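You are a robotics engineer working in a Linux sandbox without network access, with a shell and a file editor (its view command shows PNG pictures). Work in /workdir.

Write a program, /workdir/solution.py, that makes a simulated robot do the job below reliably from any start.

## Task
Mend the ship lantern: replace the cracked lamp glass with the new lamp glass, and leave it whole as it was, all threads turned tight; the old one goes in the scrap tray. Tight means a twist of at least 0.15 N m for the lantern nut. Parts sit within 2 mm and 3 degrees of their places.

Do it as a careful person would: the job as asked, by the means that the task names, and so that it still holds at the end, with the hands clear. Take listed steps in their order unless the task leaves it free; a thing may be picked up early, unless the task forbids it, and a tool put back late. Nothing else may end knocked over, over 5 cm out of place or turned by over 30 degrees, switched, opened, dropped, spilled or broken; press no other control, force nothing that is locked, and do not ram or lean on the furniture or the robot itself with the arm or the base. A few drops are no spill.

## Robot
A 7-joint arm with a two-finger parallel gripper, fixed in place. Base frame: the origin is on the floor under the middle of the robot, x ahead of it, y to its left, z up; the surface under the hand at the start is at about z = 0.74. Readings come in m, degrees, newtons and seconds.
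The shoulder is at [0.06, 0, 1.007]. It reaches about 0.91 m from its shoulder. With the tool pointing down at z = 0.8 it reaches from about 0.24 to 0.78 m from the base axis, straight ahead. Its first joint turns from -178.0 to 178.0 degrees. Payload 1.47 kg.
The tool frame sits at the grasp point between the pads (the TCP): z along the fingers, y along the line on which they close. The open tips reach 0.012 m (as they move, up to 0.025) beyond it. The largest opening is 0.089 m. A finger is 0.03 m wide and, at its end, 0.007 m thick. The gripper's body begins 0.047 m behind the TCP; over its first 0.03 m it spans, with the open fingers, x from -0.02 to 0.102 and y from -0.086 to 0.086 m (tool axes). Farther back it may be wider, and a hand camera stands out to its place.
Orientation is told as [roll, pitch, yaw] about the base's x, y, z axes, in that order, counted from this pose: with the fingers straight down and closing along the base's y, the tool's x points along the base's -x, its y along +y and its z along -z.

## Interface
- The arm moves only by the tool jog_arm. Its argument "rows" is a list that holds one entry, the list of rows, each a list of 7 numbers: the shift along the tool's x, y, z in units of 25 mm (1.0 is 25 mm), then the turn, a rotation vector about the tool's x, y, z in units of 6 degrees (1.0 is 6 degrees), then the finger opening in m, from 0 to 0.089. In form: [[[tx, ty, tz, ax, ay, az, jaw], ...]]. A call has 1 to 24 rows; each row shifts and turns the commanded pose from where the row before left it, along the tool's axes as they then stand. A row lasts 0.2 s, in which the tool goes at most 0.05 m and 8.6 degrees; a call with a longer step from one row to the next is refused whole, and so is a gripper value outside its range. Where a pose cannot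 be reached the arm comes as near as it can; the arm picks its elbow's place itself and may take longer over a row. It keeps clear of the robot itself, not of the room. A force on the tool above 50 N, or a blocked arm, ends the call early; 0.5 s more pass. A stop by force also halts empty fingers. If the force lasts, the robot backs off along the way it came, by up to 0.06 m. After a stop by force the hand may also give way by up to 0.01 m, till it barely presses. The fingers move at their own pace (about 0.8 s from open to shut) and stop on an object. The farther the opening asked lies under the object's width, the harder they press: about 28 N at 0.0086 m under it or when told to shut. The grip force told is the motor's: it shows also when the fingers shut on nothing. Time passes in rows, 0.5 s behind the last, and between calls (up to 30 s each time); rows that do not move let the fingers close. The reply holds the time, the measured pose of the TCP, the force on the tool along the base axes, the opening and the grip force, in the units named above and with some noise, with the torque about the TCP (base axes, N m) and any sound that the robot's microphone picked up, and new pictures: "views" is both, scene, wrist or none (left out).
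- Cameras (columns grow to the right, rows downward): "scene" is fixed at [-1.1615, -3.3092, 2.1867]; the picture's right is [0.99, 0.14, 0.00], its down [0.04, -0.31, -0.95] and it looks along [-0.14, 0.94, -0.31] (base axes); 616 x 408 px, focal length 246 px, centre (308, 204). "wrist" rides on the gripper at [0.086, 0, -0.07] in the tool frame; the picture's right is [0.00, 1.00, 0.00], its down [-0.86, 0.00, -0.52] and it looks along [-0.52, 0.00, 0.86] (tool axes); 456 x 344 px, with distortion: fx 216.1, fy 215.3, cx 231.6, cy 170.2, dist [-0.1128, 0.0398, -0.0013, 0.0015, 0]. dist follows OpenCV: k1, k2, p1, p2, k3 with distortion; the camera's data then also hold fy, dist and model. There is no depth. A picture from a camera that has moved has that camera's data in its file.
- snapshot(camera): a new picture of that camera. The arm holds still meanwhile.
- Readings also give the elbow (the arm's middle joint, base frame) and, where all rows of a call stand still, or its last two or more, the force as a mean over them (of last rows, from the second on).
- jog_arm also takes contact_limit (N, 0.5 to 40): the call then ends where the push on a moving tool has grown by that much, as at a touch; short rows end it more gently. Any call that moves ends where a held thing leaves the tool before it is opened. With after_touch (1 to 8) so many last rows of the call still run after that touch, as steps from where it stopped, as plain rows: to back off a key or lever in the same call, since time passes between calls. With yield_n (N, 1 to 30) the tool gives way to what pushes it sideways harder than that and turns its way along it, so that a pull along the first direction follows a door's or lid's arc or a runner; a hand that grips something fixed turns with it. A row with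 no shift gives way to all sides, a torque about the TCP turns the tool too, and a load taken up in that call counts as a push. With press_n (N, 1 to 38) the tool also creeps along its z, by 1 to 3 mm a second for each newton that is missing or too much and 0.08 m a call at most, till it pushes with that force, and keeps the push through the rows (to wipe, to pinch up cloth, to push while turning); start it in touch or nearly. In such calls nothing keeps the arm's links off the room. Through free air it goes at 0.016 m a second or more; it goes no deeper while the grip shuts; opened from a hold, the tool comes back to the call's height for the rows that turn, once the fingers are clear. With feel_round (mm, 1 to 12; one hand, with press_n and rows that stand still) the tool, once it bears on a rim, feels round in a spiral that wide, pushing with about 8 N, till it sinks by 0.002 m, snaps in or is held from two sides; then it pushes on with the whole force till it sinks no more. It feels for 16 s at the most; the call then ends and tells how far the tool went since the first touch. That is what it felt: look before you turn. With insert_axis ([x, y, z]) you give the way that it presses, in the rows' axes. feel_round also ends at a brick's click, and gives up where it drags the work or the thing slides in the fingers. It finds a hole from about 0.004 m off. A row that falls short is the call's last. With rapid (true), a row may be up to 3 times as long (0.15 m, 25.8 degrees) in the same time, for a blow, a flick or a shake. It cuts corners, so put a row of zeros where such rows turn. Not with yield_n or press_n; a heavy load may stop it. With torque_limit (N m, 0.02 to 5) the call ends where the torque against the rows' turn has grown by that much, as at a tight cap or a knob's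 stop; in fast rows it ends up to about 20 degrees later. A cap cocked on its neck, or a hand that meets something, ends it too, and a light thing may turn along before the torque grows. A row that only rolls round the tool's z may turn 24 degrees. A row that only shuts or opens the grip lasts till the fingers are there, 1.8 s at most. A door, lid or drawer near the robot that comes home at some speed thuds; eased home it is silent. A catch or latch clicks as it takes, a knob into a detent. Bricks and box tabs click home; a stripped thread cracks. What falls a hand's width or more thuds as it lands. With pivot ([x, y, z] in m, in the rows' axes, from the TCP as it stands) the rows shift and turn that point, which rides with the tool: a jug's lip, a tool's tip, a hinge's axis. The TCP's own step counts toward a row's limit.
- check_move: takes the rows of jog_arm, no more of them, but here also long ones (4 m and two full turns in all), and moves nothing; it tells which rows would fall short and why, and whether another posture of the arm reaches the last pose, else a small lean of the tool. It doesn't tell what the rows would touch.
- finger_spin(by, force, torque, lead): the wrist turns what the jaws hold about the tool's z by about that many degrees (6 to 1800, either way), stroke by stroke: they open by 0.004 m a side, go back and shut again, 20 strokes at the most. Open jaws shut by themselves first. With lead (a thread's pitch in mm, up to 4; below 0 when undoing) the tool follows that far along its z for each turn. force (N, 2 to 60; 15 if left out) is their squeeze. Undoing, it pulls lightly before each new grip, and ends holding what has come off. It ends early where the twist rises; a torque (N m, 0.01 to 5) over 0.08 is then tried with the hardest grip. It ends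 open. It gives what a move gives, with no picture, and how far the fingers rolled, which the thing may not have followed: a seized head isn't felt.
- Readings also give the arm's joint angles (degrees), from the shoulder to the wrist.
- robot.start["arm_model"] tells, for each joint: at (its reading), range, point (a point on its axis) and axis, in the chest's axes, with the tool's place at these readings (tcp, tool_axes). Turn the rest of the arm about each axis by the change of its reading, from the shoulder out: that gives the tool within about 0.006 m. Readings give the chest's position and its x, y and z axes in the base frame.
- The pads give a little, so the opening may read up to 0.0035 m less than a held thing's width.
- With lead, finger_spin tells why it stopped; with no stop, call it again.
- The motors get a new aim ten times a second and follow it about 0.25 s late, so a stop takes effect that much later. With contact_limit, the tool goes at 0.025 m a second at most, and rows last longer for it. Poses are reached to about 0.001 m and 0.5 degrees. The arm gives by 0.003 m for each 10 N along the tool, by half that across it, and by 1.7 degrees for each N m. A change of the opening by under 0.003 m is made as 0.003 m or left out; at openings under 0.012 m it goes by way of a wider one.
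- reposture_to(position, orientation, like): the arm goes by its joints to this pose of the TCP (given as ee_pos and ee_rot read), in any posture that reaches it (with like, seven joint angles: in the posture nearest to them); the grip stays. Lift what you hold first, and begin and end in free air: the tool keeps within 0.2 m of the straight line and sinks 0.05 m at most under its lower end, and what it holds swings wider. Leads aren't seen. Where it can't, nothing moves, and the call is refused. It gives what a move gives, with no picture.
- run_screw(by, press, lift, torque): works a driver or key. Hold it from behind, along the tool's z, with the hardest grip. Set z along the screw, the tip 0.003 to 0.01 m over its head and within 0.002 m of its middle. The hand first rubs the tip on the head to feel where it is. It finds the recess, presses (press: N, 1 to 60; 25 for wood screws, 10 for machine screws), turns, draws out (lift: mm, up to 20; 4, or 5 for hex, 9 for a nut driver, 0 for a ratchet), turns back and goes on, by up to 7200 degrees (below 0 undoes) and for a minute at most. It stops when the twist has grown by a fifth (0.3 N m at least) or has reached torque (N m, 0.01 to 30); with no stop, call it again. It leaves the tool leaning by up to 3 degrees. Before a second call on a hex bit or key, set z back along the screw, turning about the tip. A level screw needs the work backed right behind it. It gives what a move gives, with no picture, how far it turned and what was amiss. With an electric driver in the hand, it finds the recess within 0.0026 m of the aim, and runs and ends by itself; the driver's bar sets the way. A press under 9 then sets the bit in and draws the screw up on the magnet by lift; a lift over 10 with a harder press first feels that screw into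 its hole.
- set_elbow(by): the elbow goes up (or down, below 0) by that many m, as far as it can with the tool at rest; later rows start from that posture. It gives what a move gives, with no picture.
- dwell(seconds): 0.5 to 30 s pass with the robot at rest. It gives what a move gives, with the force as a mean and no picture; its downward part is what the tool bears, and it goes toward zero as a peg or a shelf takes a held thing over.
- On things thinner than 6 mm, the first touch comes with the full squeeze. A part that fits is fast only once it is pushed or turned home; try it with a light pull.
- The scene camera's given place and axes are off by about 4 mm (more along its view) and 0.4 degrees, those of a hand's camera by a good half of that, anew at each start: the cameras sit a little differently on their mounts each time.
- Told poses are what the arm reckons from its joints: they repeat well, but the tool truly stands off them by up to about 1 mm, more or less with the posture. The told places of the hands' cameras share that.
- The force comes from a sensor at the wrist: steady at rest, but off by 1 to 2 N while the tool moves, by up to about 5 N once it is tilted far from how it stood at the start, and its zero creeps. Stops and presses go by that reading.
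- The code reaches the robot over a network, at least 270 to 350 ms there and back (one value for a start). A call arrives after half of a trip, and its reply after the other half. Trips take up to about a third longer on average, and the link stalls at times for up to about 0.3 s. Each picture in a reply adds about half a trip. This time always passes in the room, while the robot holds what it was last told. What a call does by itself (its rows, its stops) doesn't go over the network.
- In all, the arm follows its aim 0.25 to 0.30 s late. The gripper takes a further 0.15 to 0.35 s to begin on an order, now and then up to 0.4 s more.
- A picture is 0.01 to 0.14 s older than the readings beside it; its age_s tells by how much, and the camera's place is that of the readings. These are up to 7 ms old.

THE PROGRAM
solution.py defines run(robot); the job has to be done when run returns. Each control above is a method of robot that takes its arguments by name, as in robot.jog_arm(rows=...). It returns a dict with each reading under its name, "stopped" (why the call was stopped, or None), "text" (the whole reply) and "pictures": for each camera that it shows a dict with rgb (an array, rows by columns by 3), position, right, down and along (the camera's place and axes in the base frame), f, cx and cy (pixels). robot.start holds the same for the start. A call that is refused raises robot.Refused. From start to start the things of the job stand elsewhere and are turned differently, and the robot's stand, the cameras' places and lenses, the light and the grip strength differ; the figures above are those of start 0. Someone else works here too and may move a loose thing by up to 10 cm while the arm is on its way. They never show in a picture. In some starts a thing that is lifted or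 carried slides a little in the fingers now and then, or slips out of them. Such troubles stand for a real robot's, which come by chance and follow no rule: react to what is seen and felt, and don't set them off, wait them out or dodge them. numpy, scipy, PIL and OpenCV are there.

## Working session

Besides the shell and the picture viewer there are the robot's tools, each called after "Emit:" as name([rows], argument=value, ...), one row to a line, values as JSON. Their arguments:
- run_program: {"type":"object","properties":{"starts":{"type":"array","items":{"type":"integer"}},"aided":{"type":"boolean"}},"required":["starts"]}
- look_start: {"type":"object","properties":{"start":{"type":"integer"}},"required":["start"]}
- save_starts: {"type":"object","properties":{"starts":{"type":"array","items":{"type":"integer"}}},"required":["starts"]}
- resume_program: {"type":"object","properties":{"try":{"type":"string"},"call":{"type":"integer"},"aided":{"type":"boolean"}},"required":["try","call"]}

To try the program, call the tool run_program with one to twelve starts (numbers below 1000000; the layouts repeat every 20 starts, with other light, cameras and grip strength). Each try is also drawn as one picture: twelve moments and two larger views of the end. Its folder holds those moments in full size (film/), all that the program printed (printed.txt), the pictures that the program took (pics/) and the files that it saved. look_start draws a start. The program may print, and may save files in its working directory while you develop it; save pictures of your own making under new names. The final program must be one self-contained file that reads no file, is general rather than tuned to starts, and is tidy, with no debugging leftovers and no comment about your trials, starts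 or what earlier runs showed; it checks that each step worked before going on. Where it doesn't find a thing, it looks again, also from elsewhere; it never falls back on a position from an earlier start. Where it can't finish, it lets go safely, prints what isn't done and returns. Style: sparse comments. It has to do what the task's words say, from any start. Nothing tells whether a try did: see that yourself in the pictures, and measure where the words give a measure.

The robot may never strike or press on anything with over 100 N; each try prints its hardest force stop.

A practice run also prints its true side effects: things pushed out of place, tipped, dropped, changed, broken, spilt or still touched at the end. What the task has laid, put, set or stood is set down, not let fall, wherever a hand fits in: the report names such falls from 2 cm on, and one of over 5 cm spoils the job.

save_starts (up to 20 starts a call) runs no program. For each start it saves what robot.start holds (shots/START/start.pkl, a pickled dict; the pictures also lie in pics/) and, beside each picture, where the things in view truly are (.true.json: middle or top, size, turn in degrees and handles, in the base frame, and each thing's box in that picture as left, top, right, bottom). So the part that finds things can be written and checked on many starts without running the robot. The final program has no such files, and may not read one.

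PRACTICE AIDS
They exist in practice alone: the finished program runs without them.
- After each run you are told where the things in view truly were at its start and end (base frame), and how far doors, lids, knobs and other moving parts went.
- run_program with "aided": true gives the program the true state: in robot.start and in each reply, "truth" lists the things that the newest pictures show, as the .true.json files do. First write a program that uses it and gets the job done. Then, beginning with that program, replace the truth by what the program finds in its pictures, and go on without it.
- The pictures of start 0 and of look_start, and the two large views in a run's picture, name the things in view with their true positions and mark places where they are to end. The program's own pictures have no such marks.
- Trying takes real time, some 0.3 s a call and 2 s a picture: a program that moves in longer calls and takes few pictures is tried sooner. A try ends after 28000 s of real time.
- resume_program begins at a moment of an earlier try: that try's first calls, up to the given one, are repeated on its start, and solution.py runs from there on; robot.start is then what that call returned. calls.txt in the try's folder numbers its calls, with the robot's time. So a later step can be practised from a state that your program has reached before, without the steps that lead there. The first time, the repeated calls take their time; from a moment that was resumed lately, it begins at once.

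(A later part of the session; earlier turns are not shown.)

```bash
cd /workdir && cat src_vision.py
```

```text
def ramp(value, low, high):
    return np.clip((value - low) / (high - low), 0, 1).astype(np.float32)


def chroma(rgb):
    soft = cv2.GaussianBlur(rgb.astype(np.float32), (0, 0), 0.8) + 6
    return np.log(soft[..., 0] / soft[..., 1]), np.log(soft[..., 2] / soft[..., 1]), soft


class Camera:
    """The wrist camera: its place on the hand, its error there and the colour of the table."""

    def __init__(self, picture, tool):
        told = frame(picture["position"])
        told[:3, :3] = Rotation.from_matrix(np.c_[picture["right"], picture["down"], picture["along"]]).as_matrix()
        self.mount = inverse(tool) @ told
        self.error = np.zeros(6)
        red, blue, _ = chroma(picture["rgb"])
        rows, columns = red.shape
        middle = np.s_[rows // 10:rows // 2, columns // 4:columns * 2 // 3]
        self.table_colour = np.median(red[middle]), np.median(blue[middle])


class View:
    """One picture, freed of distortion, with a map of how brassy, red, blue or table-like it is."""

    BORDER = 30

    def __init__(self, camera, picture, tool, opening):
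        self.camera, self.tool = camera, tool
        self.told = tool @ camera.mount
        self.focus = np.array([picture["f"], picture.get("fy", picture["f"])])
        self.centre = np.array([picture["cx"], picture["cy"]]) + self.BORDER
        lens = np.array([[self.focus[0], 0, picture["cx"]], [0, self.focus[1], picture["cy"]], [0, 0, 1]])
        ideal = lens.copy()
        ideal[:2, 2] = self.centre
        rows, columns = picture["rgb"].shape[:2]
        size = (columns + 2 * self.BORDER, rows + 2 * self.BORDER)
        distortion = np.array(picture.get("dist", np.zeros(5)), float)
        xs, ys = cv2.initUndistortRectifyMap(lens, distortion, None, ideal, size, cv2.CV_32FC1)
        rgb = cv2.remap(picture["rgb"], xs, ys, cv2.INTER_CUBIC, borderMode=cv2.BORDER_REPLICATE)
        self.clear = (xs > 2) & (xs < columns - 3) & (ys > 2) & (ys < rows - 3)
        self.clear &= ~self.cover([(Shape(None, fingers(opening) + [PALM]), self.tool)])

        red, blue, self.rgb = chroma(rgb)
        red, blue = red - camera.table_colour[0], blue - camera.table_colour[1]
        lit = ramp(self.rgb.max(axis=2), 25, 40)
        glare = ramp(self.rgb[..., 0], 215, 245) * ramp(red, 0.0, 0.08)
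        self.maps = {
            "brass": np.maximum(ramp(-blue, 0.15, 0.65) * ramp(0.45 - blue * 0.5 - red, -0.1, 0.1) * lit, glare),
            "red": ramp(red, 0.1, 0.45) * ramp(red + blue * 0.7, -0.05, 0.15) * lit,
            "blue": ramp(blue, 0.16, 0.32) * ramp(self.rgb[..., 2], 38, 52),
            "table": ramp(-red, -0.2, -0.1) * ramp(blue, -0.3, -0.2) * ramp(-blue, -0.5, -0.35) * lit,
        }

    @property
    def pose(self):
        return self.told @ nudge(self.camera.error)

    def project(self, points, eye=None):
        seen = place(inverse(self.pose if eye is None else eye), points)
        return seen[..., :2] / np.maximum(seen[..., 2:], 0.005) * self.focus + self.centre

    def at_height(self, pixels, z):
        pixels, eye = np.asarray(pixels, float), self.pose
        flat = (pixels - self.centre) / self.focus
        ray = np.concatenate([flat, np.ones_like(flat[..., :1])], axis=-1) @ eye[:3, :3].T
        return eye[:3, 3] + ray * (z - eye[2, 3]) / np.minimum(ray[..., 2:], -1e-3)

    def cover(self, bodies):
        mask = np.zeros(self.clear.shape, np.uint8)
        for shape, pose in bodies:
            eye = inverse(pose) @ self.pose
            for solid in shape.solids:
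                hull = cv2.convexHull(np.round(self.project(solid, eye) * 8).astype(np.int32))
                cv2.fillConvexPoly(mask, hull, 1, shift=3)
        return mask > 0

    def table_top(self):
        """Mask of the table top with all that stands on it."""
        count, labels, stats, _ = cv2.connectedComponentsWithStats(
            cv2.morphologyEx(np.uint8((self.maps["table"] > 0.5) & self.clear), cv2.MORPH_OPEN, np.ones((7, 7))))
        mask = np.zeros(self.clear.shape, np.uint8)
        if count > 1:
            largest = 1 + stats[1:, cv2.CC_STAT_AREA].argmax()
            cv2.fillConvexPoly(mask, cv2.convexHull(cv2.findNonZero(np.uint8(labels == largest))), 1)
        return mask > 0

    def likeness(self, shape):
        if shape.radius > 0.064 and shape.colour == "brass":
            return np.maximum(self.maps["brass"], self.maps["red"])
        return self.maps[shape.colour]

    def match(self, shape, pose, others, reach=16):
        """Slide the shape's silhouette over the picture; returns the best pose and its contrast."""
        inside = self.cover([(shape, pose)])
        if not inside.any():
            return pose, 0.0
        around = (cv2.dilate(np.uint8(inside), np.ones((9, 9))) > 0) & ~inside
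        x, y, w, h = cv2.boundingRect(np.uint8(around | inside))
        valid = np.float32(self.clear & ~self.cover(others))
        window = np.s_[y:y + h + 2 * reach, x:x + w + 2 * reach]
        seen, alike = (np.pad(layer, reach)[window] for layer in (valid, valid * self.likeness(shape)))
        means = []
        for mask in (inside, around):
            template = np.float32(mask[y:y + h, x:x + w])
            area = cv2.matchTemplate(seen, template, cv2.TM_CCORR)
            means.append(cv2.matchTemplate(alike, template, cv2.TM_CCORR) / np.maximum(area, 0.5 * template.sum() + 1))
        score = means[0] - means[1]
        row, column = np.unravel_index(score.argmax(), score.shape)
        middle = place(pose, UP * shape.height / 2)
        moved = self.at_height(self.project(middle) + (column - reach, row - reach), middle[2])
        return shifted(pose, moved - middle), score.max()

    def blobs(self, shape, others, z):
        """Places on the table where a patch has the shape's colour and roughly its size."""
        known = cv2.dilate(np.uint8(self.cover(others)), np.ones((5, 5))) > 0
        mask = np.uint8((self.likeness(shape) > 0.7) & self.clear & self.table_top() & ~known)
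        _, _, stats, centres = cv2.connectedComponentsWithStats(cv2.morphologyEx(mask, cv2.MORPH_CLOSE, np.ones((5, 5))))
        places = []
        for area, centre in zip(stats[1:, cv2.CC_STAT_AREA], centres[1:]):
            if area >= 15:
                spot = self.at_height(centre, z + shape.height / 3) * (1, 1, 0) + UP * z
                if 0.15 < area / (self.cover([(shape, frame(spot))]).sum() + 1) < 2.5:
                    places.append(spot)
        return places

    def rim(self, solid, pose):
        """Points along the outline of a convex solid, with their pixels and outward normals."""
        pixels = self.project(place(pose, solid))
        order = cv2.convexHull(pixels.astype(np.float32), returnPoints=False)[:, 0]
        loop = np.append(order, order[0])
        run = np.append(0, np.cumsum(np.linalg.norm(np.diff(pixels[loop], axis=0), axis=1)))
        stops = np.linspace(0, run[-1], int(np.clip(run[-1] / 1.5, 12, 240)), endpoint=False)
        points = np.stack([np.interp(stops, run, column) for column in solid[loop].T], axis=1)
        side = np.clip(np.searchsorted(run, stops, side="right") - 1, 0, len(order) - 1)
        along = pixels[loop[side + 1]] - pixels[loop[side]]
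        normals = np.c_[along[:, 1], -along[:, 0]] / (np.linalg.norm(along, axis=1)[:, None] + 1e-9)
        spots = self.project(place(pose, points))
        normals *= np.sign(np.sum(normals * (spots - pixels.mean(axis=0)), axis=1))[:, None]
        return points, spots, normals

    def edges(self, shape, pose, others, reach):
        """Pair points of the shape's outline with the edges found within reach (pixels) of them."""
        hidden = self.cover(others) | ~self.clear
        taken = self.cover([(shape, pose)]) | hidden
        found = []
        for solids, blocked, kind in ((shape.outline, taken, "outline"), (shape.holes, hidden, "hole"),
                                      (shape.creases, hidden, "crease")):
            if not solids:
                continue
            points, spots, normals = map(np.concatenate, zip(*(self.rim(s, pose) for s in solids)))
            free = (sample(blocked, spots + 2 * normals, 1) < 0.3) & (sample(blocked, spots + 4 * normals, 1) < 0.3)
            free &= sample(hidden, spots - normals, 1) < 0.3
            if free.any():
                points, spots, normals = points[free], spots[free], normals[free]
                offsets, weights = self.cross(spots, normals, reach, kind, shape.colour)
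                found.append((points, spots + normals * offsets[:, None], normals, weights))
        return [np.concatenate(part) for part in zip(*found)]

    def cross(self, spots, normals, reach, kind, colour):
        steps = np.arange(-reach - 3, reach + 3.01, 0.5)
        line = spots[:, None] + normals[:, None] * steps[:, None]
        slope = gaussian_filter1d(sample(self.rgb, line), 1.2, axis=1, order=1, mode="nearest") * 2
        strength = np.linalg.norm(slope, axis=2)
        if kind == "outline":
            likeness = sample(self.maps[colour], line)
            gate = np.clip(np.roll(likeness, 4, axis=1) - np.roll(likeness, -4, axis=1), 0, 1)
        else:
            gate = (slope.sum(axis=2) > 0) * 1.0 if kind == "hole" else np.ones_like(strength)
        peak = (strength >= np.roll(strength, 1, axis=1)) & (strength > np.roll(strength, -1, axis=1))
        score = peak * gate * np.sqrt(strength) * np.exp(-0.5 * (steps / reach) ** 2) * (np.abs(steps) <= reach)
        rows, best = np.arange(len(spots)), np.clip(score.argmax(axis=1), 1, len(steps) - 2)
        before, top, after = (strength[rows, best + k] for k in (-1, 0, 1))
        offsets = steps[best] + 0.25 * np.clip((after - before) / (2 * top - before - after + 1e-6), -1, 1)
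        return offsets, (score[rows, best] > 0) * ramp(top, 2.5, 10) * ramp(gate[rows, best], 0.1, 0.5)


def sample(image, pixels, outside=0):
    grid = np.float32(pixels if pixels.ndim == 3 else pixels[:, None])
    values = cv2.remap(image.astype(np.float32), grid[..., 0], grid[..., 1], cv2.INTER_LINEAR, borderValue=outside)
    return values if pixels.ndim == 3 else values[:, 0]


def fit(views, shape, pose, slack, others=(), reaches=(6, 4, 3, 2, 2), camera_slack=None):
    """Fit a pose to the edges in the views; slack is how far each of its six freedoms may be off.

    With camera_slack the camera's error is fitted too. Returns the pose and the share of edges that agree.
    """
    camera = views[0].camera
    spread = np.r_[slack, np.zeros(6) if camera_slack is None else camera_slack]
    free = np.flatnonzero(spread)
    state = np.r_[np.zeros(6), camera.error]
    start, share = pose, 0.0

    def misses(values, pairs):
        body = start @ nudge(values[:6])
        return np.concatenate([
            np.sum((view.project(place(body, points), view.told @ nudge(values[6:])) - spots) * normals, axis=1)
            for view, (points, spots, normals, _) in pairs])

    for reach in reaches:
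        pairs = [(view, view.edges(shape, pose, others, reach)) for view in views]
        pairs = [pair for pair in pairs if pair[1]]
        if sum(len(found[0]) for _, found in pairs) < 12:
            return pose, 0.0
        weights = np.concatenate([found[3] for _, found in pairs])
        for _ in range(4):
            miss = misses(state, pairs)
            slopes = np.stack([misses(state + np.eye(12)[k] * 1e-5, pairs) - miss for k in free], axis=1) / 1e-5
            trust = weights / (1 + (miss / (0.25 * reach)) ** 2)
            prior = 1 / spread[free] ** 2
            state[free] -= np.linalg.solve(slopes.T * trust @ slopes + np.diag(prior),
                                           slopes.T @ (trust * miss) + prior * state[free])
        pose, camera.error = start @ nudge(state[:6]), state[6:].copy()
        share = np.mean((np.abs(misses(state, pairs)) < 1.0) & (weights > 0.2))
    return pose, share
```

```bash
cd /workdir && cat src_hand.py src_dev.py
```

```text
FLIP = np.diag([-1.0, 1.0, -1.0, 1.0])
ARM_SPAN = 0.649
WRIST_ABOVE_TCP = 0.2467
WRIST_OFFSET = 0.076
ROLL_LIMIT = 161


class Trouble(Exception):
    """A step did not work."""


class Slipped(Trouble):
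    """The fingers have lost what they held."""


def downward(position, yaw, lean=0.0):
    """A tool pose with the fingers down; a positive lean raises the camera's side."""
    return frame(position, yaw, lean) @ FLIP


def yaw_of(tool):
    return heading(tool[:3, 1]) - 90


class Hand:
    def __init__(self, robot):
        self.robot = robot
        self.reading = robot.start
        self.aim = self.pose
        self.jaw = min(self.opening, 0.089)
        self.holds = None
        self.shoulder = np.add(self.reading["chest position"], self.reading["arm_model"]["point"][1])

    @property
    def pose(self):
        pose = frame(self.reading["ee_pos"])
        pose[:3, :3] = Rotation.from_euler("xyz", self.reading["ee_rot"], degrees=True).as_matrix()
        return pose @ FLIP

    @property
    def opening(self):
        return self.reading["grip_width"]

    @property
    def twist(self):
        return self.reading["moment"][2]

    def bearing(self, position):
        return heading(position - self.shoulder)

    def wrist_roll(self, tool):
        """The last joint's angle at this pose, with the elbow up."""
        return wrapped(180 + self.bearing(tool[:3, 3] - WRIST_ABOVE_TCP * tool[:3, 2]) - yaw_of(tool))

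    def spare_reach(self, tool):
        wrist = tool[:3, 3] - WRIST_ABOVE_TCP * tool[:3, 2] - self.shoulder
        along = wrist @ tool[:3, 2]
        return ARM_SPAN - np.hypot(along, np.linalg.norm(wrist - along * tool[:3, 2]) - WRIST_OFFSET)

    def can_take(self, tool, spare=0.002):
        return self.spare_reach(tool) >= spare and abs(self.wrist_roll(tool)) <= ROLL_LIMIT

    def within_reach(self, tool):
        for _ in range(4):
            tool = shifted(tool, toward(self.bearing(tool[:3, 3])) * min(self.spare_reach(tool) - 0.001, 0))
        return tool

    def line(self, start, goal, step=0.01, turn=4.0):
        """Poses from start to goal; the wrist turns the way that its range allows."""
        first, last = yaw_of(start), yaw_of(goal)
        swing = wrapped(self.bearing(goal[:3, 3]) - self.bearing(start[:3, 3]))
        about = swing + self.wrist_roll(start) - self.wrist_roll(goal)
        yaw = about + wrapped(last - first - about)
        leans = [Rotation.from_matrix((frame(yaw=-y) @ p @ FLIP)[:3, :3]).as_rotvec()
                 for y, p in ((first, start), (last, goal))]
        shift = goal[:3, 3] - start[:3, 3]
        angle = np.hypot(yaw, np.degrees(np.linalg.norm(leans[1] - leans[0])))
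        count = int(np.ceil(max(np.linalg.norm(shift) / step, angle / turn, 1e-6)))
        return [frame(start[:3, 3] + shift * t, first + yaw * t)
                @ nudge(np.r_[0, 0, 0, leans[0] + (leans[1] - leans[0]) * t]) @ FLIP
                for t in np.linspace(0, 1, count + 1)]

    def jog(self, rows, views="none", **limits):
        """Run rows of (shift in m, turn in degrees, opening); returns whether the call stopped early."""
        rows = np.array(rows, float)
        # The arm takes shifts in whole tenths of a millimetre.
        rows[:, :3] = np.diff(np.round(np.cumsum(rows[:, :3], axis=0), 4), axis=0, prepend=0)
        scaled = rows / ([0.025] * 3 + [6] * 3 + [1])
        self.reading = self.robot.jog_arm(rows=[scaled.tolist()], views=views, **limits)
        start = self.aim
        for row in rows:
            self.aim = self.aim @ nudge(np.r_[row[:3], np.radians(row[3:6])])
        stopped = bool(self.reading["stopped"])
        if stopped and "contact_limit" in limits:
            way = self.aim[:3, 3] - start[:3, 3]
            share = (self.pose[:3, 3] - start[:3, 3]) @ way / (way @ way + 1e-12)
            self.aim[:3, 3] = start[:3, 3] + way * share
        miss = inverse(self.aim) @ self.pose
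        if np.linalg.norm(miss[:3, 3]) > 0.003 or np.degrees(Rotation.from_matrix(miss[:3, :3]).magnitude()) > 1.5:
            self.aim = self.pose
        if self.holds and self.opening < self.holds - 0.005:
            self.holds = None
            raise Slipped("it slipped out of the fingers")
        if stopped and not limits:
            raise Trouble(self.reading["stopped"])
        return stopped

    def follow(self, poses, **limits):
        rows = []
        for before, after in zip([self.aim] + poses, poses):
            step = inverse(before) @ after
            rows.append([*step[:3, 3], *Rotation.from_matrix(step[:3, :3]).as_rotvec(degrees=True), self.jaw])
        return any(self.jog(rows[k:k + 24], **limits) for k in range(0, len(rows), 24))

    def move(self, goal, step=0.02, **limits):
        return self.follow(self.line(self.aim, goal, step, 8.0)[1:], **limits)

    def move_along(self, corners, step):
        fine = [pose for a, b in zip([self.aim] + corners, corners) for pose in self.line(a, b, step / 4, 2.0)[1:]]
        poses = [self.aim]
        for pose, following in zip(fine, fine[1:]):
            change = inverse(poses[-1]) @ following
            if np.linalg.norm(change[:3, 3]) > step or Rotation.from_matrix(change[:3, :3]).magnitude() > 0.145:
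                poses.append(pose)
        self.follow(poses[1:] + fine[-1:])

    def rise(self, by, step=0.01):
        self.move(self.within_reach(shifted(self.aim, UP * by)), step)

    def feel_down(self, goal, beyond, force=2.5, step=0.002):
        """Go down through the goal until something is touched; returns the height left above the goal."""
        end = shifted(goal, -UP * beyond)
        last = np.inf
        for _ in range(4):
            stopped = self.move(end, step, contact_limit=force)
            left = self.pose[2, 3] - goal[2, 3]
            if not stopped or left < 0.001 or last - left < 0.0007:
                break
            last = left
        return left

    def roll_rows(self, angle, sink=0.0, rate=24.0):
        count = max(1, int(np.ceil(abs(angle) / rate)))
        return [[0, 0, sink / count, 0, 0, angle / count, self.jaw]] * count

    def jaw_rows(self, opening):
        self.jaw = opening
        return [[0, 0, 0, 0, 0, 0, opening]]

    def roll_to(self, angle):
        if abs(angle - self.wrist_roll(self.aim)) > 1:
            self.jog(self.roll_rows(angle - self.wrist_roll(self.aim)))

    def unwind(self):
        self.jog(self.roll_rows(-self.reading["joint angles"][6]))

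    def open(self, opening):
        self.holds = None
        if opening != self.jaw:
            self.jog(self.jaw_rows(opening))

    def grip(self, width, squeeze=0.011):
        self.jog(self.jaw_rows(width - squeeze))
        if abs(self.opening - width) > 0.004:
            raise Trouble("the fingers did not close on it")
        self.holds = width

    def rest(self):
        self.reading = self.robot.dwell(seconds=0.5)
        return np.array(self.reading.get("mean force", self.reading["force"]))



# ---------------- development wrapper ----------------
import pickle, sys, traceback
LOG = []
def _caller():
    names = []; f = sys._getframe(2)
    while f:
        n = f.f_code.co_name
        if n not in ('jog', 'follow', '<genexpr>', '<listcomp>', 'attempt', 'run', 'call', 'wrapped_method', 'look', '<module>', 'fit', 'move_along', '_job_and_undo', '_check_grip', 'move') and f.f_globals is globals(): names.append(n)
        f = f.f_back
    return '<'.join(names[:3])
def _p(T): return '(%.4f %.4f %.4f y%.1f t%.1f)' % (*T[:3, 3], heading(T[:3, 0]), tilt(T))
class Spy:
    def __init__(s, robot):
        s.robot = robot; s.start = robot.start; s.Refused = robot.Refused; s.n = 0; s.last = robot.start; s.seen = {}
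        LOG.append(dict(tag='start', pics={'wrist': robot.start['pictures']['wrist']}, w=robot.start['grip_width'], pos=robot.start['ee_pos'], rot=robot.start['ee_rot'], truth=robot.start.get('truth')))
        s.truth(robot.start)
    def truth(s, r):
        out = []
        for t in r.get('truth') or []:
            c = t.get('centre') or t.get('top'); key = (t['name'], tuple(c), t['yaw'] if 'nut' not in t['name'] else 0, t.get('tilt'))
            if key not in s.seen: s.seen[key] = 1; out.append('%s%s y%d t%s' % (t['name'].replace('lantern ', '').replace(' lamp glass', ''), c, t['yaw'], t.get('tilt')))
        if out: print('     TRUE', '; '.join(out))
    def __getattr__(s, name):
        def call(**k):
            r = getattr(s.robot, name)(**k); s.n += 1; who = _caller()
            if k.get('views') == 'wrist':
                s.last = r
                LOG.append(dict(tag=who, n=s.n, pics=r['pictures'], w=r['grip_width'], pos=r['ee_pos'], rot=r['ee_rot'], truth=r.get('truth')))
                print('%d PIC %d %s %s w%.4f F%s %s' % (s.n, len(LOG) - 1, who, r['ee_pos'], r['grip_width'], r['force'], r['stopped'] or '')); s.truth(r)
            else:
                s.last = r; j = r['joint angles']
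                extra = [l for l in r['text'].split('\n') if l.split(':')[0] not in ('time','ee_pos','ee_rot','force','mean force','moment','grip_width','finger_force','joint angles','elbow','chest position','chest axes') and not l.startswith(('joints allow', 'stopped in row'))]
                st = r['stopped'] or ''
                if 'as much as was asked' in st: st = 'TOUCH'
                if 'torque grew' in st: st = 'TORQUE'
                print('%d %.0fs %s %s %s F%s Mz%.2f w%.4f/%.0f J3,4,7 %.0f %.0f %.0f %s %s' % (s.n, r['time'], who, r['ee_pos'], r['ee_rot'], r['force'], r['moment'][2], r['grip_width'], r['finger_force'], j[2], j[3], j[6], st, extra or ''))
            return r
        return call
_fit = fit
def fit(views, shape, pose, *a, **k):
    p, share = _fit(views, shape, pose, *a, **k)
    d = (p[:3, 3] - pose[:3, 3]) * 1000
    if a[2:] == ((8, 5, 3, 2, 2),): return p, share
    print('     fit %s n%d r%.0f %s d(%.1f %.1f %.1f) share %.2f' % (_caller(), len(views), shape.radius * 1000, _p(p), *d, share), np.round(np.r_[views[0].camera.error[:3] * 1000, np.degrees(views[0].camera.error[3:])], 2) if k.get('camera_slack') else '')
    if LOG: LOG[-1].setdefault('fits', []).append((shape.solids, p, views[0].camera.error.copy()))
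    return p, share
UNDO = False
_grip = Repair.check_grip
def _check_grip(self, view):
    before = self.in_hand; _grip(self, view); d = inverse(before) @ self.in_hand
    print('     inhand', np.round(self.in_hand[:3, 3] * 1000, 1), 'tilt %.1f' % tilt(self.in_hand @ FLIP))
    if np.linalg.norm(d[:3, 3]) > 0.0025 or tilt(d) > 2: print('SLID', self.held.name, 'call', self.robot.n, np.round(d[:3, 3] * 1000, 1), round(tilt(d), 1))
Repair.check_grip = _check_grip
_job = Repair.run
def _job_and_undo(self):
    _job(self)
    print('JOB DONE at', self.hand.reading['time'])
    if not UNDO: return
    for nut in self.nuts:
        hand = self.hand
        self.straddle(nut, 0, 60); z = hand.twist; hand.jog(hand.jaw_rows(0.0)); tw = []
        for _ in range(9):
            hand.jog(hand.roll_rows(-1.5)); tw.append(round(hand.twist - z, 2))
        print('UNDO', tw); hand.open(0.04); hand.rise(0.03)
Repair.run = _job_and_undo
_run = run
_recover = Repair.recover
def _stop_on_slip(self, trouble):
    if isinstance(trouble, Slipped) and STOP_ON_SLIP:
        print('SLIPPED', self.held.name); b = self.hand.bearing(self.hand.pose[:3, 3]); self.held = None
        self.look(); self.hand.rise(0.06); self.look(); self.overview(b); raise SystemError
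    _recover(self, trouble)
STOP_ON_SLIP = True
Repair.recover = _stop_on_slip
def run(robot):
    out = sys.stdout; sys.stdout = open('log.txt', 'w')
    try:
        _run(Spy(robot))
    except SystemError:
        pass
    except Exception:
        traceback.print_exc(file=sys.stdout)
    finally:
        sys.stdout.close(); sys.stdout = out
        pickle.dump(LOG, open('log.pkl', 'wb'))
        for l in open('log.txt'):
            if l.strip() and not l[0].isdigit() and not l.startswith('     '): print(l.rstrip()[:150])
```

```bash
cd /workdir && cat src_task.py
```

```text
SLIDE = np.array([0.01, 0.01, 0, 0, 0, 0])
SLIDE_AND_TURN = np.array([0.01, 0.01, 0, 0, 0, 0.1])
STROKE = 315.0
TIGHT = 0.2


class Part:
    """A thing of the job. The fingers take it below its rim, with the TCP at a height of depth."""

    def __init__(self, name, shape, width=0.0, opening=0.0, rim=0.0, depth=0.0, seat=None):
        self.name, self.shape = name, shape
        self.width, self.opening, self.rim, self.depth = width, opening, rim, depth
        self.seat = seat
        self.mounted = seat is not None
        self.pose = None


class Bench:
    """Knows where things are, looks for them and moves the hand between them."""

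    def __init__(self, robot):
        self.robot = robot
        self.hand = Hand(robot)
        picture = robot.start["pictures"]["wrist"]
        self.camera = Camera(picture, self.hand.pose)
        self.overviews = [View(self.camera, picture, self.hand.pose, self.hand.opening)]
        self.table = 0.74
        self.lantern = Part("lantern", LANTERN)
        self.tray = Part("scrap tray", TRAY)
        self.old = Part("cracked glass", GLASS, 0.0555, 0.076, 0.075, 0.071, GLASS_SEAT)
        self.new = Part("new glass", GLASS, 0.0555, 0.076, 0.075, 0.071, GLASS_SEAT)
        self.new.mounted = False
        self.hood = Part("hood", HOOD, 0.0316, 0.052, 0.047, 0.054, HOOD_SEAT)
        self.nuts = [Part("nut", NUT, 0.024, 0.038, 0.014, 0.029, seat) for seat in NUT_SEATS]
        self.parts = [self.lantern, self.tray, self.old, self.new, self.hood, *self.nuts]
        self.held = self.in_hand = None

    def where(self, part):
        if part is self.held:
            return self.hand.pose @ self.in_hand
        if part.mounted:
            return None if self.lantern.pose is None else self.lantern.pose @ part.seat
        return part.pose

    def bodies(self, *without):
        return [(p.shape, self.where(p)) for p in self.parts if p not in without and self.where(p) is not None]

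    def look(self):
        hand = self.hand
        hand.jog(hand.jaw_rows(hand.jaw), views="wrist")
        return View(self.camera, hand.reading["pictures"]["wrist"], hand.pose, hand.opening)

    def model(self, part, rough=False):
        """The shape to fit for a part, and the bodies that may hide it."""
        if part is not self.lantern:
            return part.shape, self.bodies(part)
        riders = [p for p in self.parts if p.mounted and (rough or p.shape is NUT)]
        return LANTERN.joined([(p.shape, p.seat) for p in riders]), self.bodies(part, *riders)

    def measure(self, part, views, most=0.012):
        """Refine the pose of a part that should be where it was; returns whether it is."""
        shape, others = self.model(part)
        before = self.where(part)
        pose, share = fit(views, shape, before, SLIDE if shape in (NUT, GLASS) else SLIDE_AND_TURN, others)
        if share < 0.55 or apart(pose, before) > most:
            return False
        part.pose = pose
        return True

    def spot(self, part, view):
        """Search one picture for a part; returns whether it was found."""
        shape, others = self.model(part, rough=True)
        last_yaw = 0.0 if part.pose is None else heading(part.pose[:3, 0])
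        yaws = [last_yaw] if shape in (NUT, GLASS) else last_yaw + np.arange(-90, 90, 10)
        found = []
        for spot in view.blobs(shape, others, self.table):
            spot = view.match(shape, frame(spot, last_yaw), others, 30)[0][:3, 3]
            pose, score = max((view.match(shape, frame(spot, yaw), others) for yaw in yaws), key=lambda m: m[1])
            if score > 0.4:
                pose, share = fit([view], shape, pose, SLIDE if len(yaws) == 1 else SLIDE_AND_TURN, others)
                if share > 0.55:
                    found.append((score + share - (0 if part.pose is None else 3 * apart(pose, part.pose)), pose))
        if found:
            part.pose = max(found, key=lambda item: item[0])[1]
        return bool(found)

    def overview(self, bearing, distance=0.56):
        position = self.hand.shoulder * (1, 1, 0) + toward(bearing) * distance + UP * (self.table + 0.33)
        self.hand.open(0.089)
        self.travel(downward(position, bearing + 180, 27))
        self.overviews.append(self.look())
        return self.overviews[-1]

    def find(self, *parts):
        """Look down on the table from one place after another until all these parts are found."""
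        missing = list(parts)
        known = [p.pose[:3, 3] for p in (*parts, self.lantern) if p.pose is not None]
        middle = self.hand.bearing(known[0] if known else self.table_middle())
        for turn, distance in ((0, 0.56), (-22, 0.56), (22, 0.56), (0, 0.36), (-35, 0.42), (35, 0.42), (0, 0.66)):
            view = self.overview(middle + turn, distance)
            missing = [part for part in missing if not self.spot(part, view)]
            if not missing:
                return
        raise Trouble(f"the {missing[0].name} is not to be seen")

    def table_middle(self):
        view = self.overviews[0]
        spots = view.blobs(self.model(self.lantern, rough=True)[0], [], self.table)
        if spots:
            return spots[0]
        return view.at_height(np.argwhere(view.table_top())[:, ::-1].mean(axis=0), self.table)

    def obstacles(self, *without):
        """Rows of (x, y, radius, top) for upright cylinders around the things."""
        rows = []
        for shape, pose in self.bodies(self.held, *without):
            for solid in shape.solids:
                corners = place(pose, solid)
                centre, radius = cv2.minEnclosingCircle(np.float32(corners[:, :2] * 1000))
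                rows.append([centre[0] / 1000, centre[1] / 1000, radius / 1000, corners[:, 2].max()])
        return np.array(rows).reshape(-1, 4)

    def shortfall(self, tool, obstacles, opening, beside, above):
        """How much higher the hand and its load have to be to clear the table and the obstacles."""
        solids = [(solid, above) for solid in fingers(opening) + GRIPPER_BODY]
        if self.held:
            solids += [(place(self.in_hand, solid), self.may_slide() + 0.005) for solid in self.held.shape.solids]
        need = -np.inf
        for solid, gap in solids:
            corners = place(tool, solid)
            bottom = corners[:, 2].min() - gap
            need = max(need, self.table - bottom)
            footprint = cv2.convexHull(np.float32(corners[:, :2] * 1000))
            for x, y, radius, top in obstacles[obstacles[:, 3] - bottom > need]:
                if cv2.pointPolygonTest(footprint, (x * 1000, y * 1000), True) > -1000 * (radius + beside):
                    need = max(need, top - bottom)
        return need

    def may_slide(self):
        """How far the held part can slide down before it leaves the fingers."""
        return max(tip_length(self.held.width) - place(self.in_hand, UP * self.held.rim)[2], 0.004)

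    def travel(self, *goals):
        """Go up, over and down to the last goal. A load stays as low as the things on the way allow."""
        hand = self.hand
        corners = [hand.aim, *goals]
        path = [pose for a, b in zip(corners, corners[1:]) for pose in hand.line(a, b, 0.01, 8.0)]
        obstacles = self.obstacles()
        levels = np.array([pose[2, 3] for pose in path])
        heights = levels + [self.shortfall(pose, obstacles, hand.opening, 0.01, 0.012) for pose in path]
        if self.held:
            heights[[0, -1]] = np.maximum(heights, levels)[[0, -1]]
            index = np.arange(len(path))
            heights = (heights - 0.012 * np.maximum(np.abs(index - index[:, None]) - 1, 0)).max(axis=1)
        else:
            above_all = self.table + 0.16 + tip_length(hand.opening) if apart(path[0], path[-1]) > 0.07 else 0
            heights = np.maximum(levels, max(heights.max(), above_all))
        raised = [shifted(pose, UP * rise) for pose, rise in zip(path, heights - levels)]
        hand.move_along([hand.within_reach(pose) for pose in raised + path[-1:]], 0.018 if self.held else 0.036)

    def free_spot(self, part):
        """A clear place on the table for a part, near the lantern and well within reach."""
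        centre = self.lantern.pose[:3, 3]
        best = None
        for distance in np.arange(0.2, 0.36, 0.02):
            for angle in range(0, 360, 8):
                spot = centre + toward(angle) * distance
                reach = np.linalg.norm((spot - self.hand.shoulder)[:2])
                room = min(np.linalg.norm((pose[:3, 3] - spot)[:2]) - shape.radius - shape.height / 2
                           for shape, pose in self.bodies(part))
                if not 0.36 < reach < 0.6 or room < part.shape.radius + 0.045:
                    continue
                ring = spot + np.array([toward(a) * r for a in range(0, 360, 30) for r in (0.02, 0.07)])
                on_table = np.max([sample(v.maps["table"] * v.clear, v.project(ring)) for v in self.overviews], axis=0)
                cost = np.linalg.norm((spot - self.where(part)[:3, 3])[:2]) + 0.6 * reach
                if on_table.min() > 0.5 and (best is None or cost < best[0]):
                    best = cost, spot
        if best is None:
            raise Trouble(f"there is no room for the {part.name}")
        return best[1]


class Repair(Bench):
    """The steps of the job."""

    def survey(self):
        self.hand.unwind()
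        self.find(self.lantern, self.tray, self.new)
        self.nuts.sort(key=lambda nut: np.linalg.norm(self.where(nut)[:3, 3] - self.hand.shoulder))

    def calibrate(self):
        """Find the camera's error from views all round the near nut, and the table's height by touch."""
        hand, nut = self.hand, self.nuts[0]
        above = self.where(nut)[:3, 3] + UP * 0.075
        self.travel(downward(above, hand.bearing(above) + 180 + 135))
        views = []
        for roll in (-135, -45, 45, 135):
            hand.roll_to(roll)
            views.append(self.look())
            if len(views) == 1 and not self.measure(self.lantern, views, 0.015):
                raise Trouble("the lantern is not where it was")
        shape, others = self.model(self.lantern, rough=True)
        camera_slack = [0.003] * 3 + [0.005] * 3
        pose, share = fit(views, shape, self.lantern.pose, SLIDE_AND_TURN + (0, 0, 0.002, 0, 0, 0), others,
                          camera_slack=camera_slack)
        if share < 0.55:
            raise Trouble("the lantern could not be measured")
        self.lantern.pose = pose
        hand.open(0.0)
        touch = downward(self.where(nut)[:3, 3] + UP * (NUT.height + tip_length(0.0)), yaw_of(hand.aim))
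        hand.move(shifted(touch, UP * 0.011))
        left = hand.feel_down(touch, 0.009)
        hand.rise(0.03)
        if abs(left) > 0.008:
            raise Trouble("the nut was not felt")
        self.table = pose[2, 3] + left
        self.lantern.pose, _ = fit(views, shape, shifted(pose, UP * left), SLIDE_AND_TURN, others,
                                   camera_slack=camera_slack)
        for part in (self.tray, self.new):
            part.pose[2, 3] = self.table

    def rod_line(self):
        return heading(self.lantern.pose[:3, 0])

    def easiest(self, tools, spare=0.002):
        """Of these tool poses, the reachable one that asks least of the wrist."""
        tools = [tool for tool in tools if self.hand.can_take(tool, spare)]
        if not tools:
            raise Trouble("it is out of reach")
        return min(tools, key=lambda tool: 10 * tilt(tool @ FLIP) + abs(self.hand.wrist_roll(tool)))

    def sight_lantern(self, both_sides=False):
        """Measure the lantern with an empty hand from close above, searching for it if it was moved."""
        hand = self.hand
        for _ in range(3):
            above = self.lantern.pose[:3, 3] + UP * 0.175
            hand.open(0.089)
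            self.travel(self.easiest([hand.within_reach(downward(above, self.rod_line() + turn)) for turn in (90, -90)], 0))
            views = [self.look()]
            if self.measure(self.lantern, views):
                if both_sides:
                    hand.roll_to(np.clip(wrapped(hand.wrist_roll(hand.aim) + 180), -150, 150))
                    self.measure(self.lantern, views + [self.look()])
                return
            self.find(self.lantern)
        raise Trouble("the lantern could not be measured")

    def on_nut(self, nut, turns_left, yaw):
        """The tool's pose for turning a nut that stands so many turns above its seat."""
        return downward(self.where(nut)[:3, 3] + UP * (0.0305 + PITCH * turns_left), yaw)

    def straddle(self, nut, turns_left, roll):
        hand = self.hand
        hand.open(nut.opening)
        tool = self.on_nut(nut, turns_left, hand.bearing(self.where(nut)[:3, 3]) + 180 - roll)
        if not hand.can_take(tool, 0.001):
            raise Trouble("the nut is out of reach")
        self.travel(shifted(tool, UP * 0.022))
        if not self.measure(self.lantern, [self.look()]):
            raise Trouble("the lantern is not where it was")
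        tool = self.on_nut(nut, turns_left, yaw_of(tool))
        hand.move(hand.within_reach(shifted(tool, UP * 0.016)))
        if hand.feel_down(tool, 0, 4, 0.004) > 0.002:
            raise Trouble("the fingers did not get round the nut")

    def stroke(self, nut, angle, squeeze, let_go=True):
        """Grip the nut and turn it, clockwise from above for a positive angle, then open and turn back."""
        hand = self.hand
        hand.jog(hand.jaw_rows(nut.width - squeeze) + hand.roll_rows(angle, PITCH * angle / 360))
        if abs(hand.opening - nut.width) > 0.003:
            raise Trouble("the nut is not between the fingers")
        if let_go:
            hand.jog(hand.jaw_rows(0.035) + hand.roll_rows(-angle))

    def unscrew(self, nut):
        hand = self.hand
        self.sight_lantern()
        self.straddle(nut, 0, STROKE / 2)
        empty = hand.rest()
        for count in range(1, 15):
            nearly_off = count * STROKE / 360 * PITCH > THREAD
            self.stroke(nut, -STROKE, 0.011 if count == 1 or nearly_off else 0.006, let_go=not nearly_off)
            if nearly_off:
                hand.rise(0.003, 0.0015)
                if (empty - hand.rest())[2] < 2.0:
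                    hand.holds = nut.width
                    self.now_held(nut, shifted(self.where(nut), UP * (THREAD + 0.003)))
                    return
                hand.rise(-0.003 - PITCH * STROKE / 360)
                hand.jog(hand.jaw_rows(0.035) + hand.roll_rows(STROKE))
        raise Trouble("the nut does not come off")

    def now_held(self, part, pose):
        if part.shape is not HOOD:
            pose = frame(pose[:3, 3], yaw_of(self.hand.pose))
        self.held, self.in_hand = part, inverse(self.hand.pose) @ pose
        part.mounted = False

    def let_go(self, pose=None):
        part = self.held
        part.pose = self.where(part) if pose is None else pose
        self.held = None
        self.hand.open(part.opening)

    def check_grip(self, view):
        """Measure how the held part sits in the fingers."""
        part = self.held
        if part.shape is HOOD:
            slide, swing = np.array([0.001, 0.005, 0.005, 0, 0, 0.05]), np.array([0, 0, 0, 0.1, 0, 0])
        else:
            slide, swing = np.array([0.005, 0.001, 0.005, 0, 0, 0]), np.array([0, 0, 0, 0, 0.1, 0])
        before, others = view.tool @ self.in_hand, self.bodies(part)
        pose, share = fit([view], part.shape, before, slide + swing, others)
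        if share < 0.85:
            guesses = [view.tool @ nudge([0, 0, 0, 0, np.radians(angle), 0]) @ inverse(view.tool) @ shifted(before, -UP * drop)
                       for drop in np.arange(-0.005, self.may_slide(), 0.005) for angle in (0, -4, 4, -9, 9)]
            fits = [fit([view], part.shape, guess, slide + swing, others, (8, 5, 3, 2, 2)) for guess in guesses]
            pose, share = max(fits + [(pose, share + 0.05)], key=lambda found: found[1])
        if share < 0.6:
            raise Trouble(f"the {part.name} does not sit well in the fingers")
        if tilt(inverse(before) @ pose) < 2:
            pose[:3, :3] = before[:3, :3]
            pose, _ = fit([view], part.shape, pose, slide, others, (3, 2, 2))
        self.in_hand = inverse(view.tool) @ pose

    def tool_for(self, pose):
        return pose @ inverse(self.in_hand)

    def pick_up(self, part, yaws=None, leans=(0, 10, 20, 30)):
        """Take a part that stands loose; it is looked at again just before the fingers go down."""
        hand = self.hand
        hand.open(part.opening)
        hover = 0.03 if part.shape is NUT else 0.04
        for _ in range(5):
            pose = self.where(part)
            middle = pose[:3, 3] + UP * part.depth
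            if part.shape is HOOD:
                yaws = heading(pose[:3, 0]) + np.array([90, -90])
            choices = hand.bearing(middle) + np.arange(30, 331, 15) if yaws is None else yaws
            obstacles = self.obstacles(part, self.lantern if part.mounted else None)
            tools = [downward(middle, yaw, lean) for yaw in choices for lean in leans]
            tool = self.easiest([t for t in tools if hand.can_take(shifted(t, UP * 0.02))
                                 and (part.mounted or self.shortfall(t, obstacles, part.opening, 0.004, 0.001) <= 0)])
            self.travel(shifted(tool, UP * hover))
            view = self.look()
            if self.measure(self.lantern if part.mounted else part, [view]):
                break
            if part.mounted:
                self.sight_lantern()
            elif not self.spot(part, view):
                self.find(part)
            hand.open(part.opening)
        else:
            raise Trouble(f"the {part.name} could not be measured")
        tool = shifted(tool, self.where(part)[:3, 3] - pose[:3, 3])
        hand.move(hand.within_reach(shifted(tool, UP * (hover - 0.008))))
        if hand.feel_down(tool, 0, 3, 0.005) > 0.002:
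            raise Trouble(f"the fingers did not get round the {part.name}")
        hand.grip(part.width)
        self.now_held(part, self.where(part))
        self.lift(0.022 if part.shape is HOOD else 0.016)

    def lift(self, by):
        self.hand.rise(by, 0.004)
        self.check_grip(self.look())

    def set_down(self, pose, via=()):
        """Carry the held part to a pose on the table or in the tray and leave it there."""
        hand = self.hand
        self.travel(*via, shifted(self.tool_for(pose), UP * 0.035))
        self.check_grip(self.look())
        tool = self.tool_for(pose)
        hand.move(hand.within_reach(shifted(tool, UP * 0.008)), 0.012)
        if abs(hand.feel_down(tool, 0.006)) > 0.005:
            raise Trouble(f"the {self.held.name} did not come to rest")
        self.let_go(pose)

    def park(self):
        part = self.held
        spot = self.free_spot(part)
        yaw = heading(self.where(part)[:3, 0]) if part.shape is HOOD else self.hand.bearing(spot) + 180
        self.set_down(frame(spot, yaw))
        self.hand.rise(0.035)
        if not self.measure(part, [self.look()]):
            raise Trouble(f"the {part.name} is not where it was put")

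    def remove_nut(self, nut):
        if nut.mounted:
            self.unscrew(nut)
            self.lift(0.013)
        else:
            self.pick_up(nut)
        self.park()

    def remove_hood(self):
        self.sight_lantern(both_sides=True)
        self.pick_up(self.hood, leans=(0,))
        self.park()

    def gate(self, tool):
        """The same tool pose beside the lantern, on the robot's side of the gap between the rods."""
        centre = self.lantern.pose[:3, 3]
        side = self.lantern.pose[:3, 1] * np.sign(self.lantern.pose[:3, 1] @ (self.hand.shoulder - centre))
        return shifted(tool, side * 0.125)

    def tray_pose(self):
        centre = self.tray.pose[:3, 3]
        bearing = self.hand.bearing(centre)
        return frame(centre - toward(bearing) * 0.01 + UP * TRAY_FLOOR, bearing + 180)

    def scrap_old_glass(self):
        hand, glass = self.hand, self.old
        self.find(self.tray)
        target = self.tray_pose()
        above = target[:3, 3] + UP * (glass.depth + 0.04)
        leans = [lean for lean in range(0, 41, 5) if hand.can_take(downward(above, heading(target[:3, 0]), lean), 0.01)]
        if not leans:
            raise Trouble("the tray is out of reach")
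        seated = glass.mounted
        if seated:
            self.sight_lantern()
        self.pick_up(glass, self.rod_line() + np.array([0, 180]) if seated else None, leans[:1])
        self.set_down(target, [self.gate(hand.aim)] if seated else [])
        hand.rise(0.05)

    def insert(self, seat, hover, entry, via=()):
        """Lower the held part onto its seat, which it must enter from a height of entry."""
        hand, part = self.hand, self.held
        turn = self.seat_turn(seat)
        self.travel(*via, shifted(self.tool_for(self.lantern.pose @ seat @ turn), UP * hover))
        self.check_lantern_and_grip()
        grid = np.array([(x, y, 0) for x in range(-10, 11) for y in range(-10, 11)]) * 0.0003
        near = np.exp(-0.5 * (np.linalg.norm(grid - grid[:, None], axis=2) / 0.0007) ** 2)
        chance = np.exp(-0.5 * (np.linalg.norm(grid, axis=1) / 0.0009) ** 2)
        for count in range(1, 13):
            nominal = self.tool_for(self.lantern.pose @ seat @ turn)
            tool = shifted(nominal, grid[np.argmax(near @ chance)])
            if not hand.can_take(shifted(tool, UP * entry), 0):
                raise Trouble("the lantern is out of reach")
            hand.move(hand.within_reach(shifted(tool, UP * (hand.aim[2, 3] - tool[2, 3]))))
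            hand.move(shifted(tool, UP * (entry + 0.003)), 0.008)
            left = hand.feel_down(tool, 0.002, 3.0)
            if 0.002 < left < entry:
                left = hand.feel_down(tool, 0.001, 8.0)
            if left <= 0.002:
                self.let_go()
                part.mounted = True
                return
            missed = (hand.pose[:3, 3] - nominal[:3, 3]) * (1, 1, 0)
            chance *= 1 - 0.9 * near[np.linalg.norm(grid - missed, axis=1).argmin()]
            hand.rise(0.005)
            if count % 3 == 0:
                hand.move(hand.within_reach(shifted(tool, UP * hover)), 0.008)
                self.check_lantern_and_grip()
        raise Trouble(f"the {part.name} does not go into its place")

    def seat_turn(self, seat):
        """How to turn the held part on its seat."""
        part = self.held
        if part.shape is HOOD:
            angles = [min((0, 180), key=lambda a: abs(wrapped(heading(self.where(part)[:3, 0]) - self.rod_line() - a)))]
        elif part.shape is GLASS:
            angles = (0, 180)
        else:
            angles = np.array([-60, 60]) + (0 if seat[0, 3] > 0 else 180)
        tools = [self.tool_for(self.lantern.pose @ seat @ frame(yaw=a)) for a in angles]
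        best = self.easiest(tools)
        return frame(yaw=next(a for a, tool in zip(angles, tools) if tool is best))

    def check_lantern_and_grip(self):
        view = self.look()
        self.check_grip(view)
        if not self.measure(self.lantern, [view]):
            raise Trouble("the lantern is not where it was")

    def fit_new_glass(self):
        self.sight_lantern(both_sides=True)
        self.pick_up(self.new)
        seat = self.lantern.pose @ GLASS_SEAT @ self.seat_turn(GLASS_SEAT)
        self.insert(GLASS_SEAT, 0.036, 0.006, [self.gate(self.tool_for(seat))])
        self.hand.rise(0.05)

    def fit_hood(self):
        self.sight_lantern(both_sides=True)
        self.pick_up(self.hood)
        self.insert(HOOD_SEAT, 0.039, 0.019)
        self.hand.rise(0.035)

    def fit_nut(self, nut):
        hand = self.hand
        self.sight_lantern(both_sides=True)
        self.pick_up(nut)
        self.insert(shifted(nut.seat, UP * THREAD), 0.028, 0.008)
        hand.move(self.on_nut(nut, 6, yaw_of(hand.aim)), 0.004)
        hand.roll_to(-STROKE / 2)
        for _ in range(6):
            self.stroke(nut, STROKE, 0.006)
        self.tighten(nut)
        hand.rise(0.03)

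    def tighten(self, nut):
        hand = self.hand
        for _ in range(8):
            hand.move(self.on_nut(nut, 0, yaw_of(hand.aim)))
            hand.roll_to(-STROKE / 2)
            zero = hand.twist
            hand.jog(hand.jaw_rows(0.0))
            while hand.wrist_roll(hand.aim) < STROKE / 2 - 50:
                if not hand.jog(hand.roll_rows(min(200, STROKE / 2 - 40 - hand.wrist_roll(hand.aim)), 0, 9), torque_limit=0.1):
                    continue
                hand.aim = hand.pose
                twists = []
                for count in range(10):
                    hand.jog(hand.roll_rows(3, 0, 1.5))
                    twists.append(hand.twist - zero)
                    if twists[-1] > 0.27 or (count >= 3 and max(twists) < 0.07):
                        break
                if max(twists) > TIGHT:
                    hand.open(nut.opening)
                    return
            hand.open(nut.opening)
        raise Trouble("the nut did not get tight")

    def attempt(self, step, *arguments):
        for tries_left in (3, 2, 1, 0):
            try:
                return step(*arguments)
            except Trouble as trouble:
                if not tries_left:
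                    raise
                print(f"trying again: {trouble}")
                self.recover(trouble)

    def recover(self, trouble):
        part = self.held
        if part and isinstance(trouble, Slipped):
            self.let_go(frame(self.where(part)[:3, 3] * (1, 1, 0) + UP * self.table, heading(self.where(part)[:3, 0])))
            self.find(part)
        elif part:
            self.hand.rise(0.02)
            self.park()
        else:
            self.hand.open(min(self.hand.opening + 0.014, 0.089))
            self.hand.rise(0.04)

    def run(self):
        self.attempt(self.survey)
        self.attempt(self.calibrate)
        for nut in self.nuts:
            self.attempt(self.remove_nut, nut)
        self.attempt(self.remove_hood)
        self.attempt(self.scrap_old_glass)
        self.attempt(self.fit_new_glass)
        self.attempt(self.fit_hood)
        for nut in self.nuts:
            self.attempt(self.fit_nut, nut)
        self.overview(self.hand.bearing(self.lantern.pose[:3, 3]))


def run(robot):
    try:
        Repair(robot).run()
    except Trouble as trouble:
        print(f"not done: {trouble}")
```

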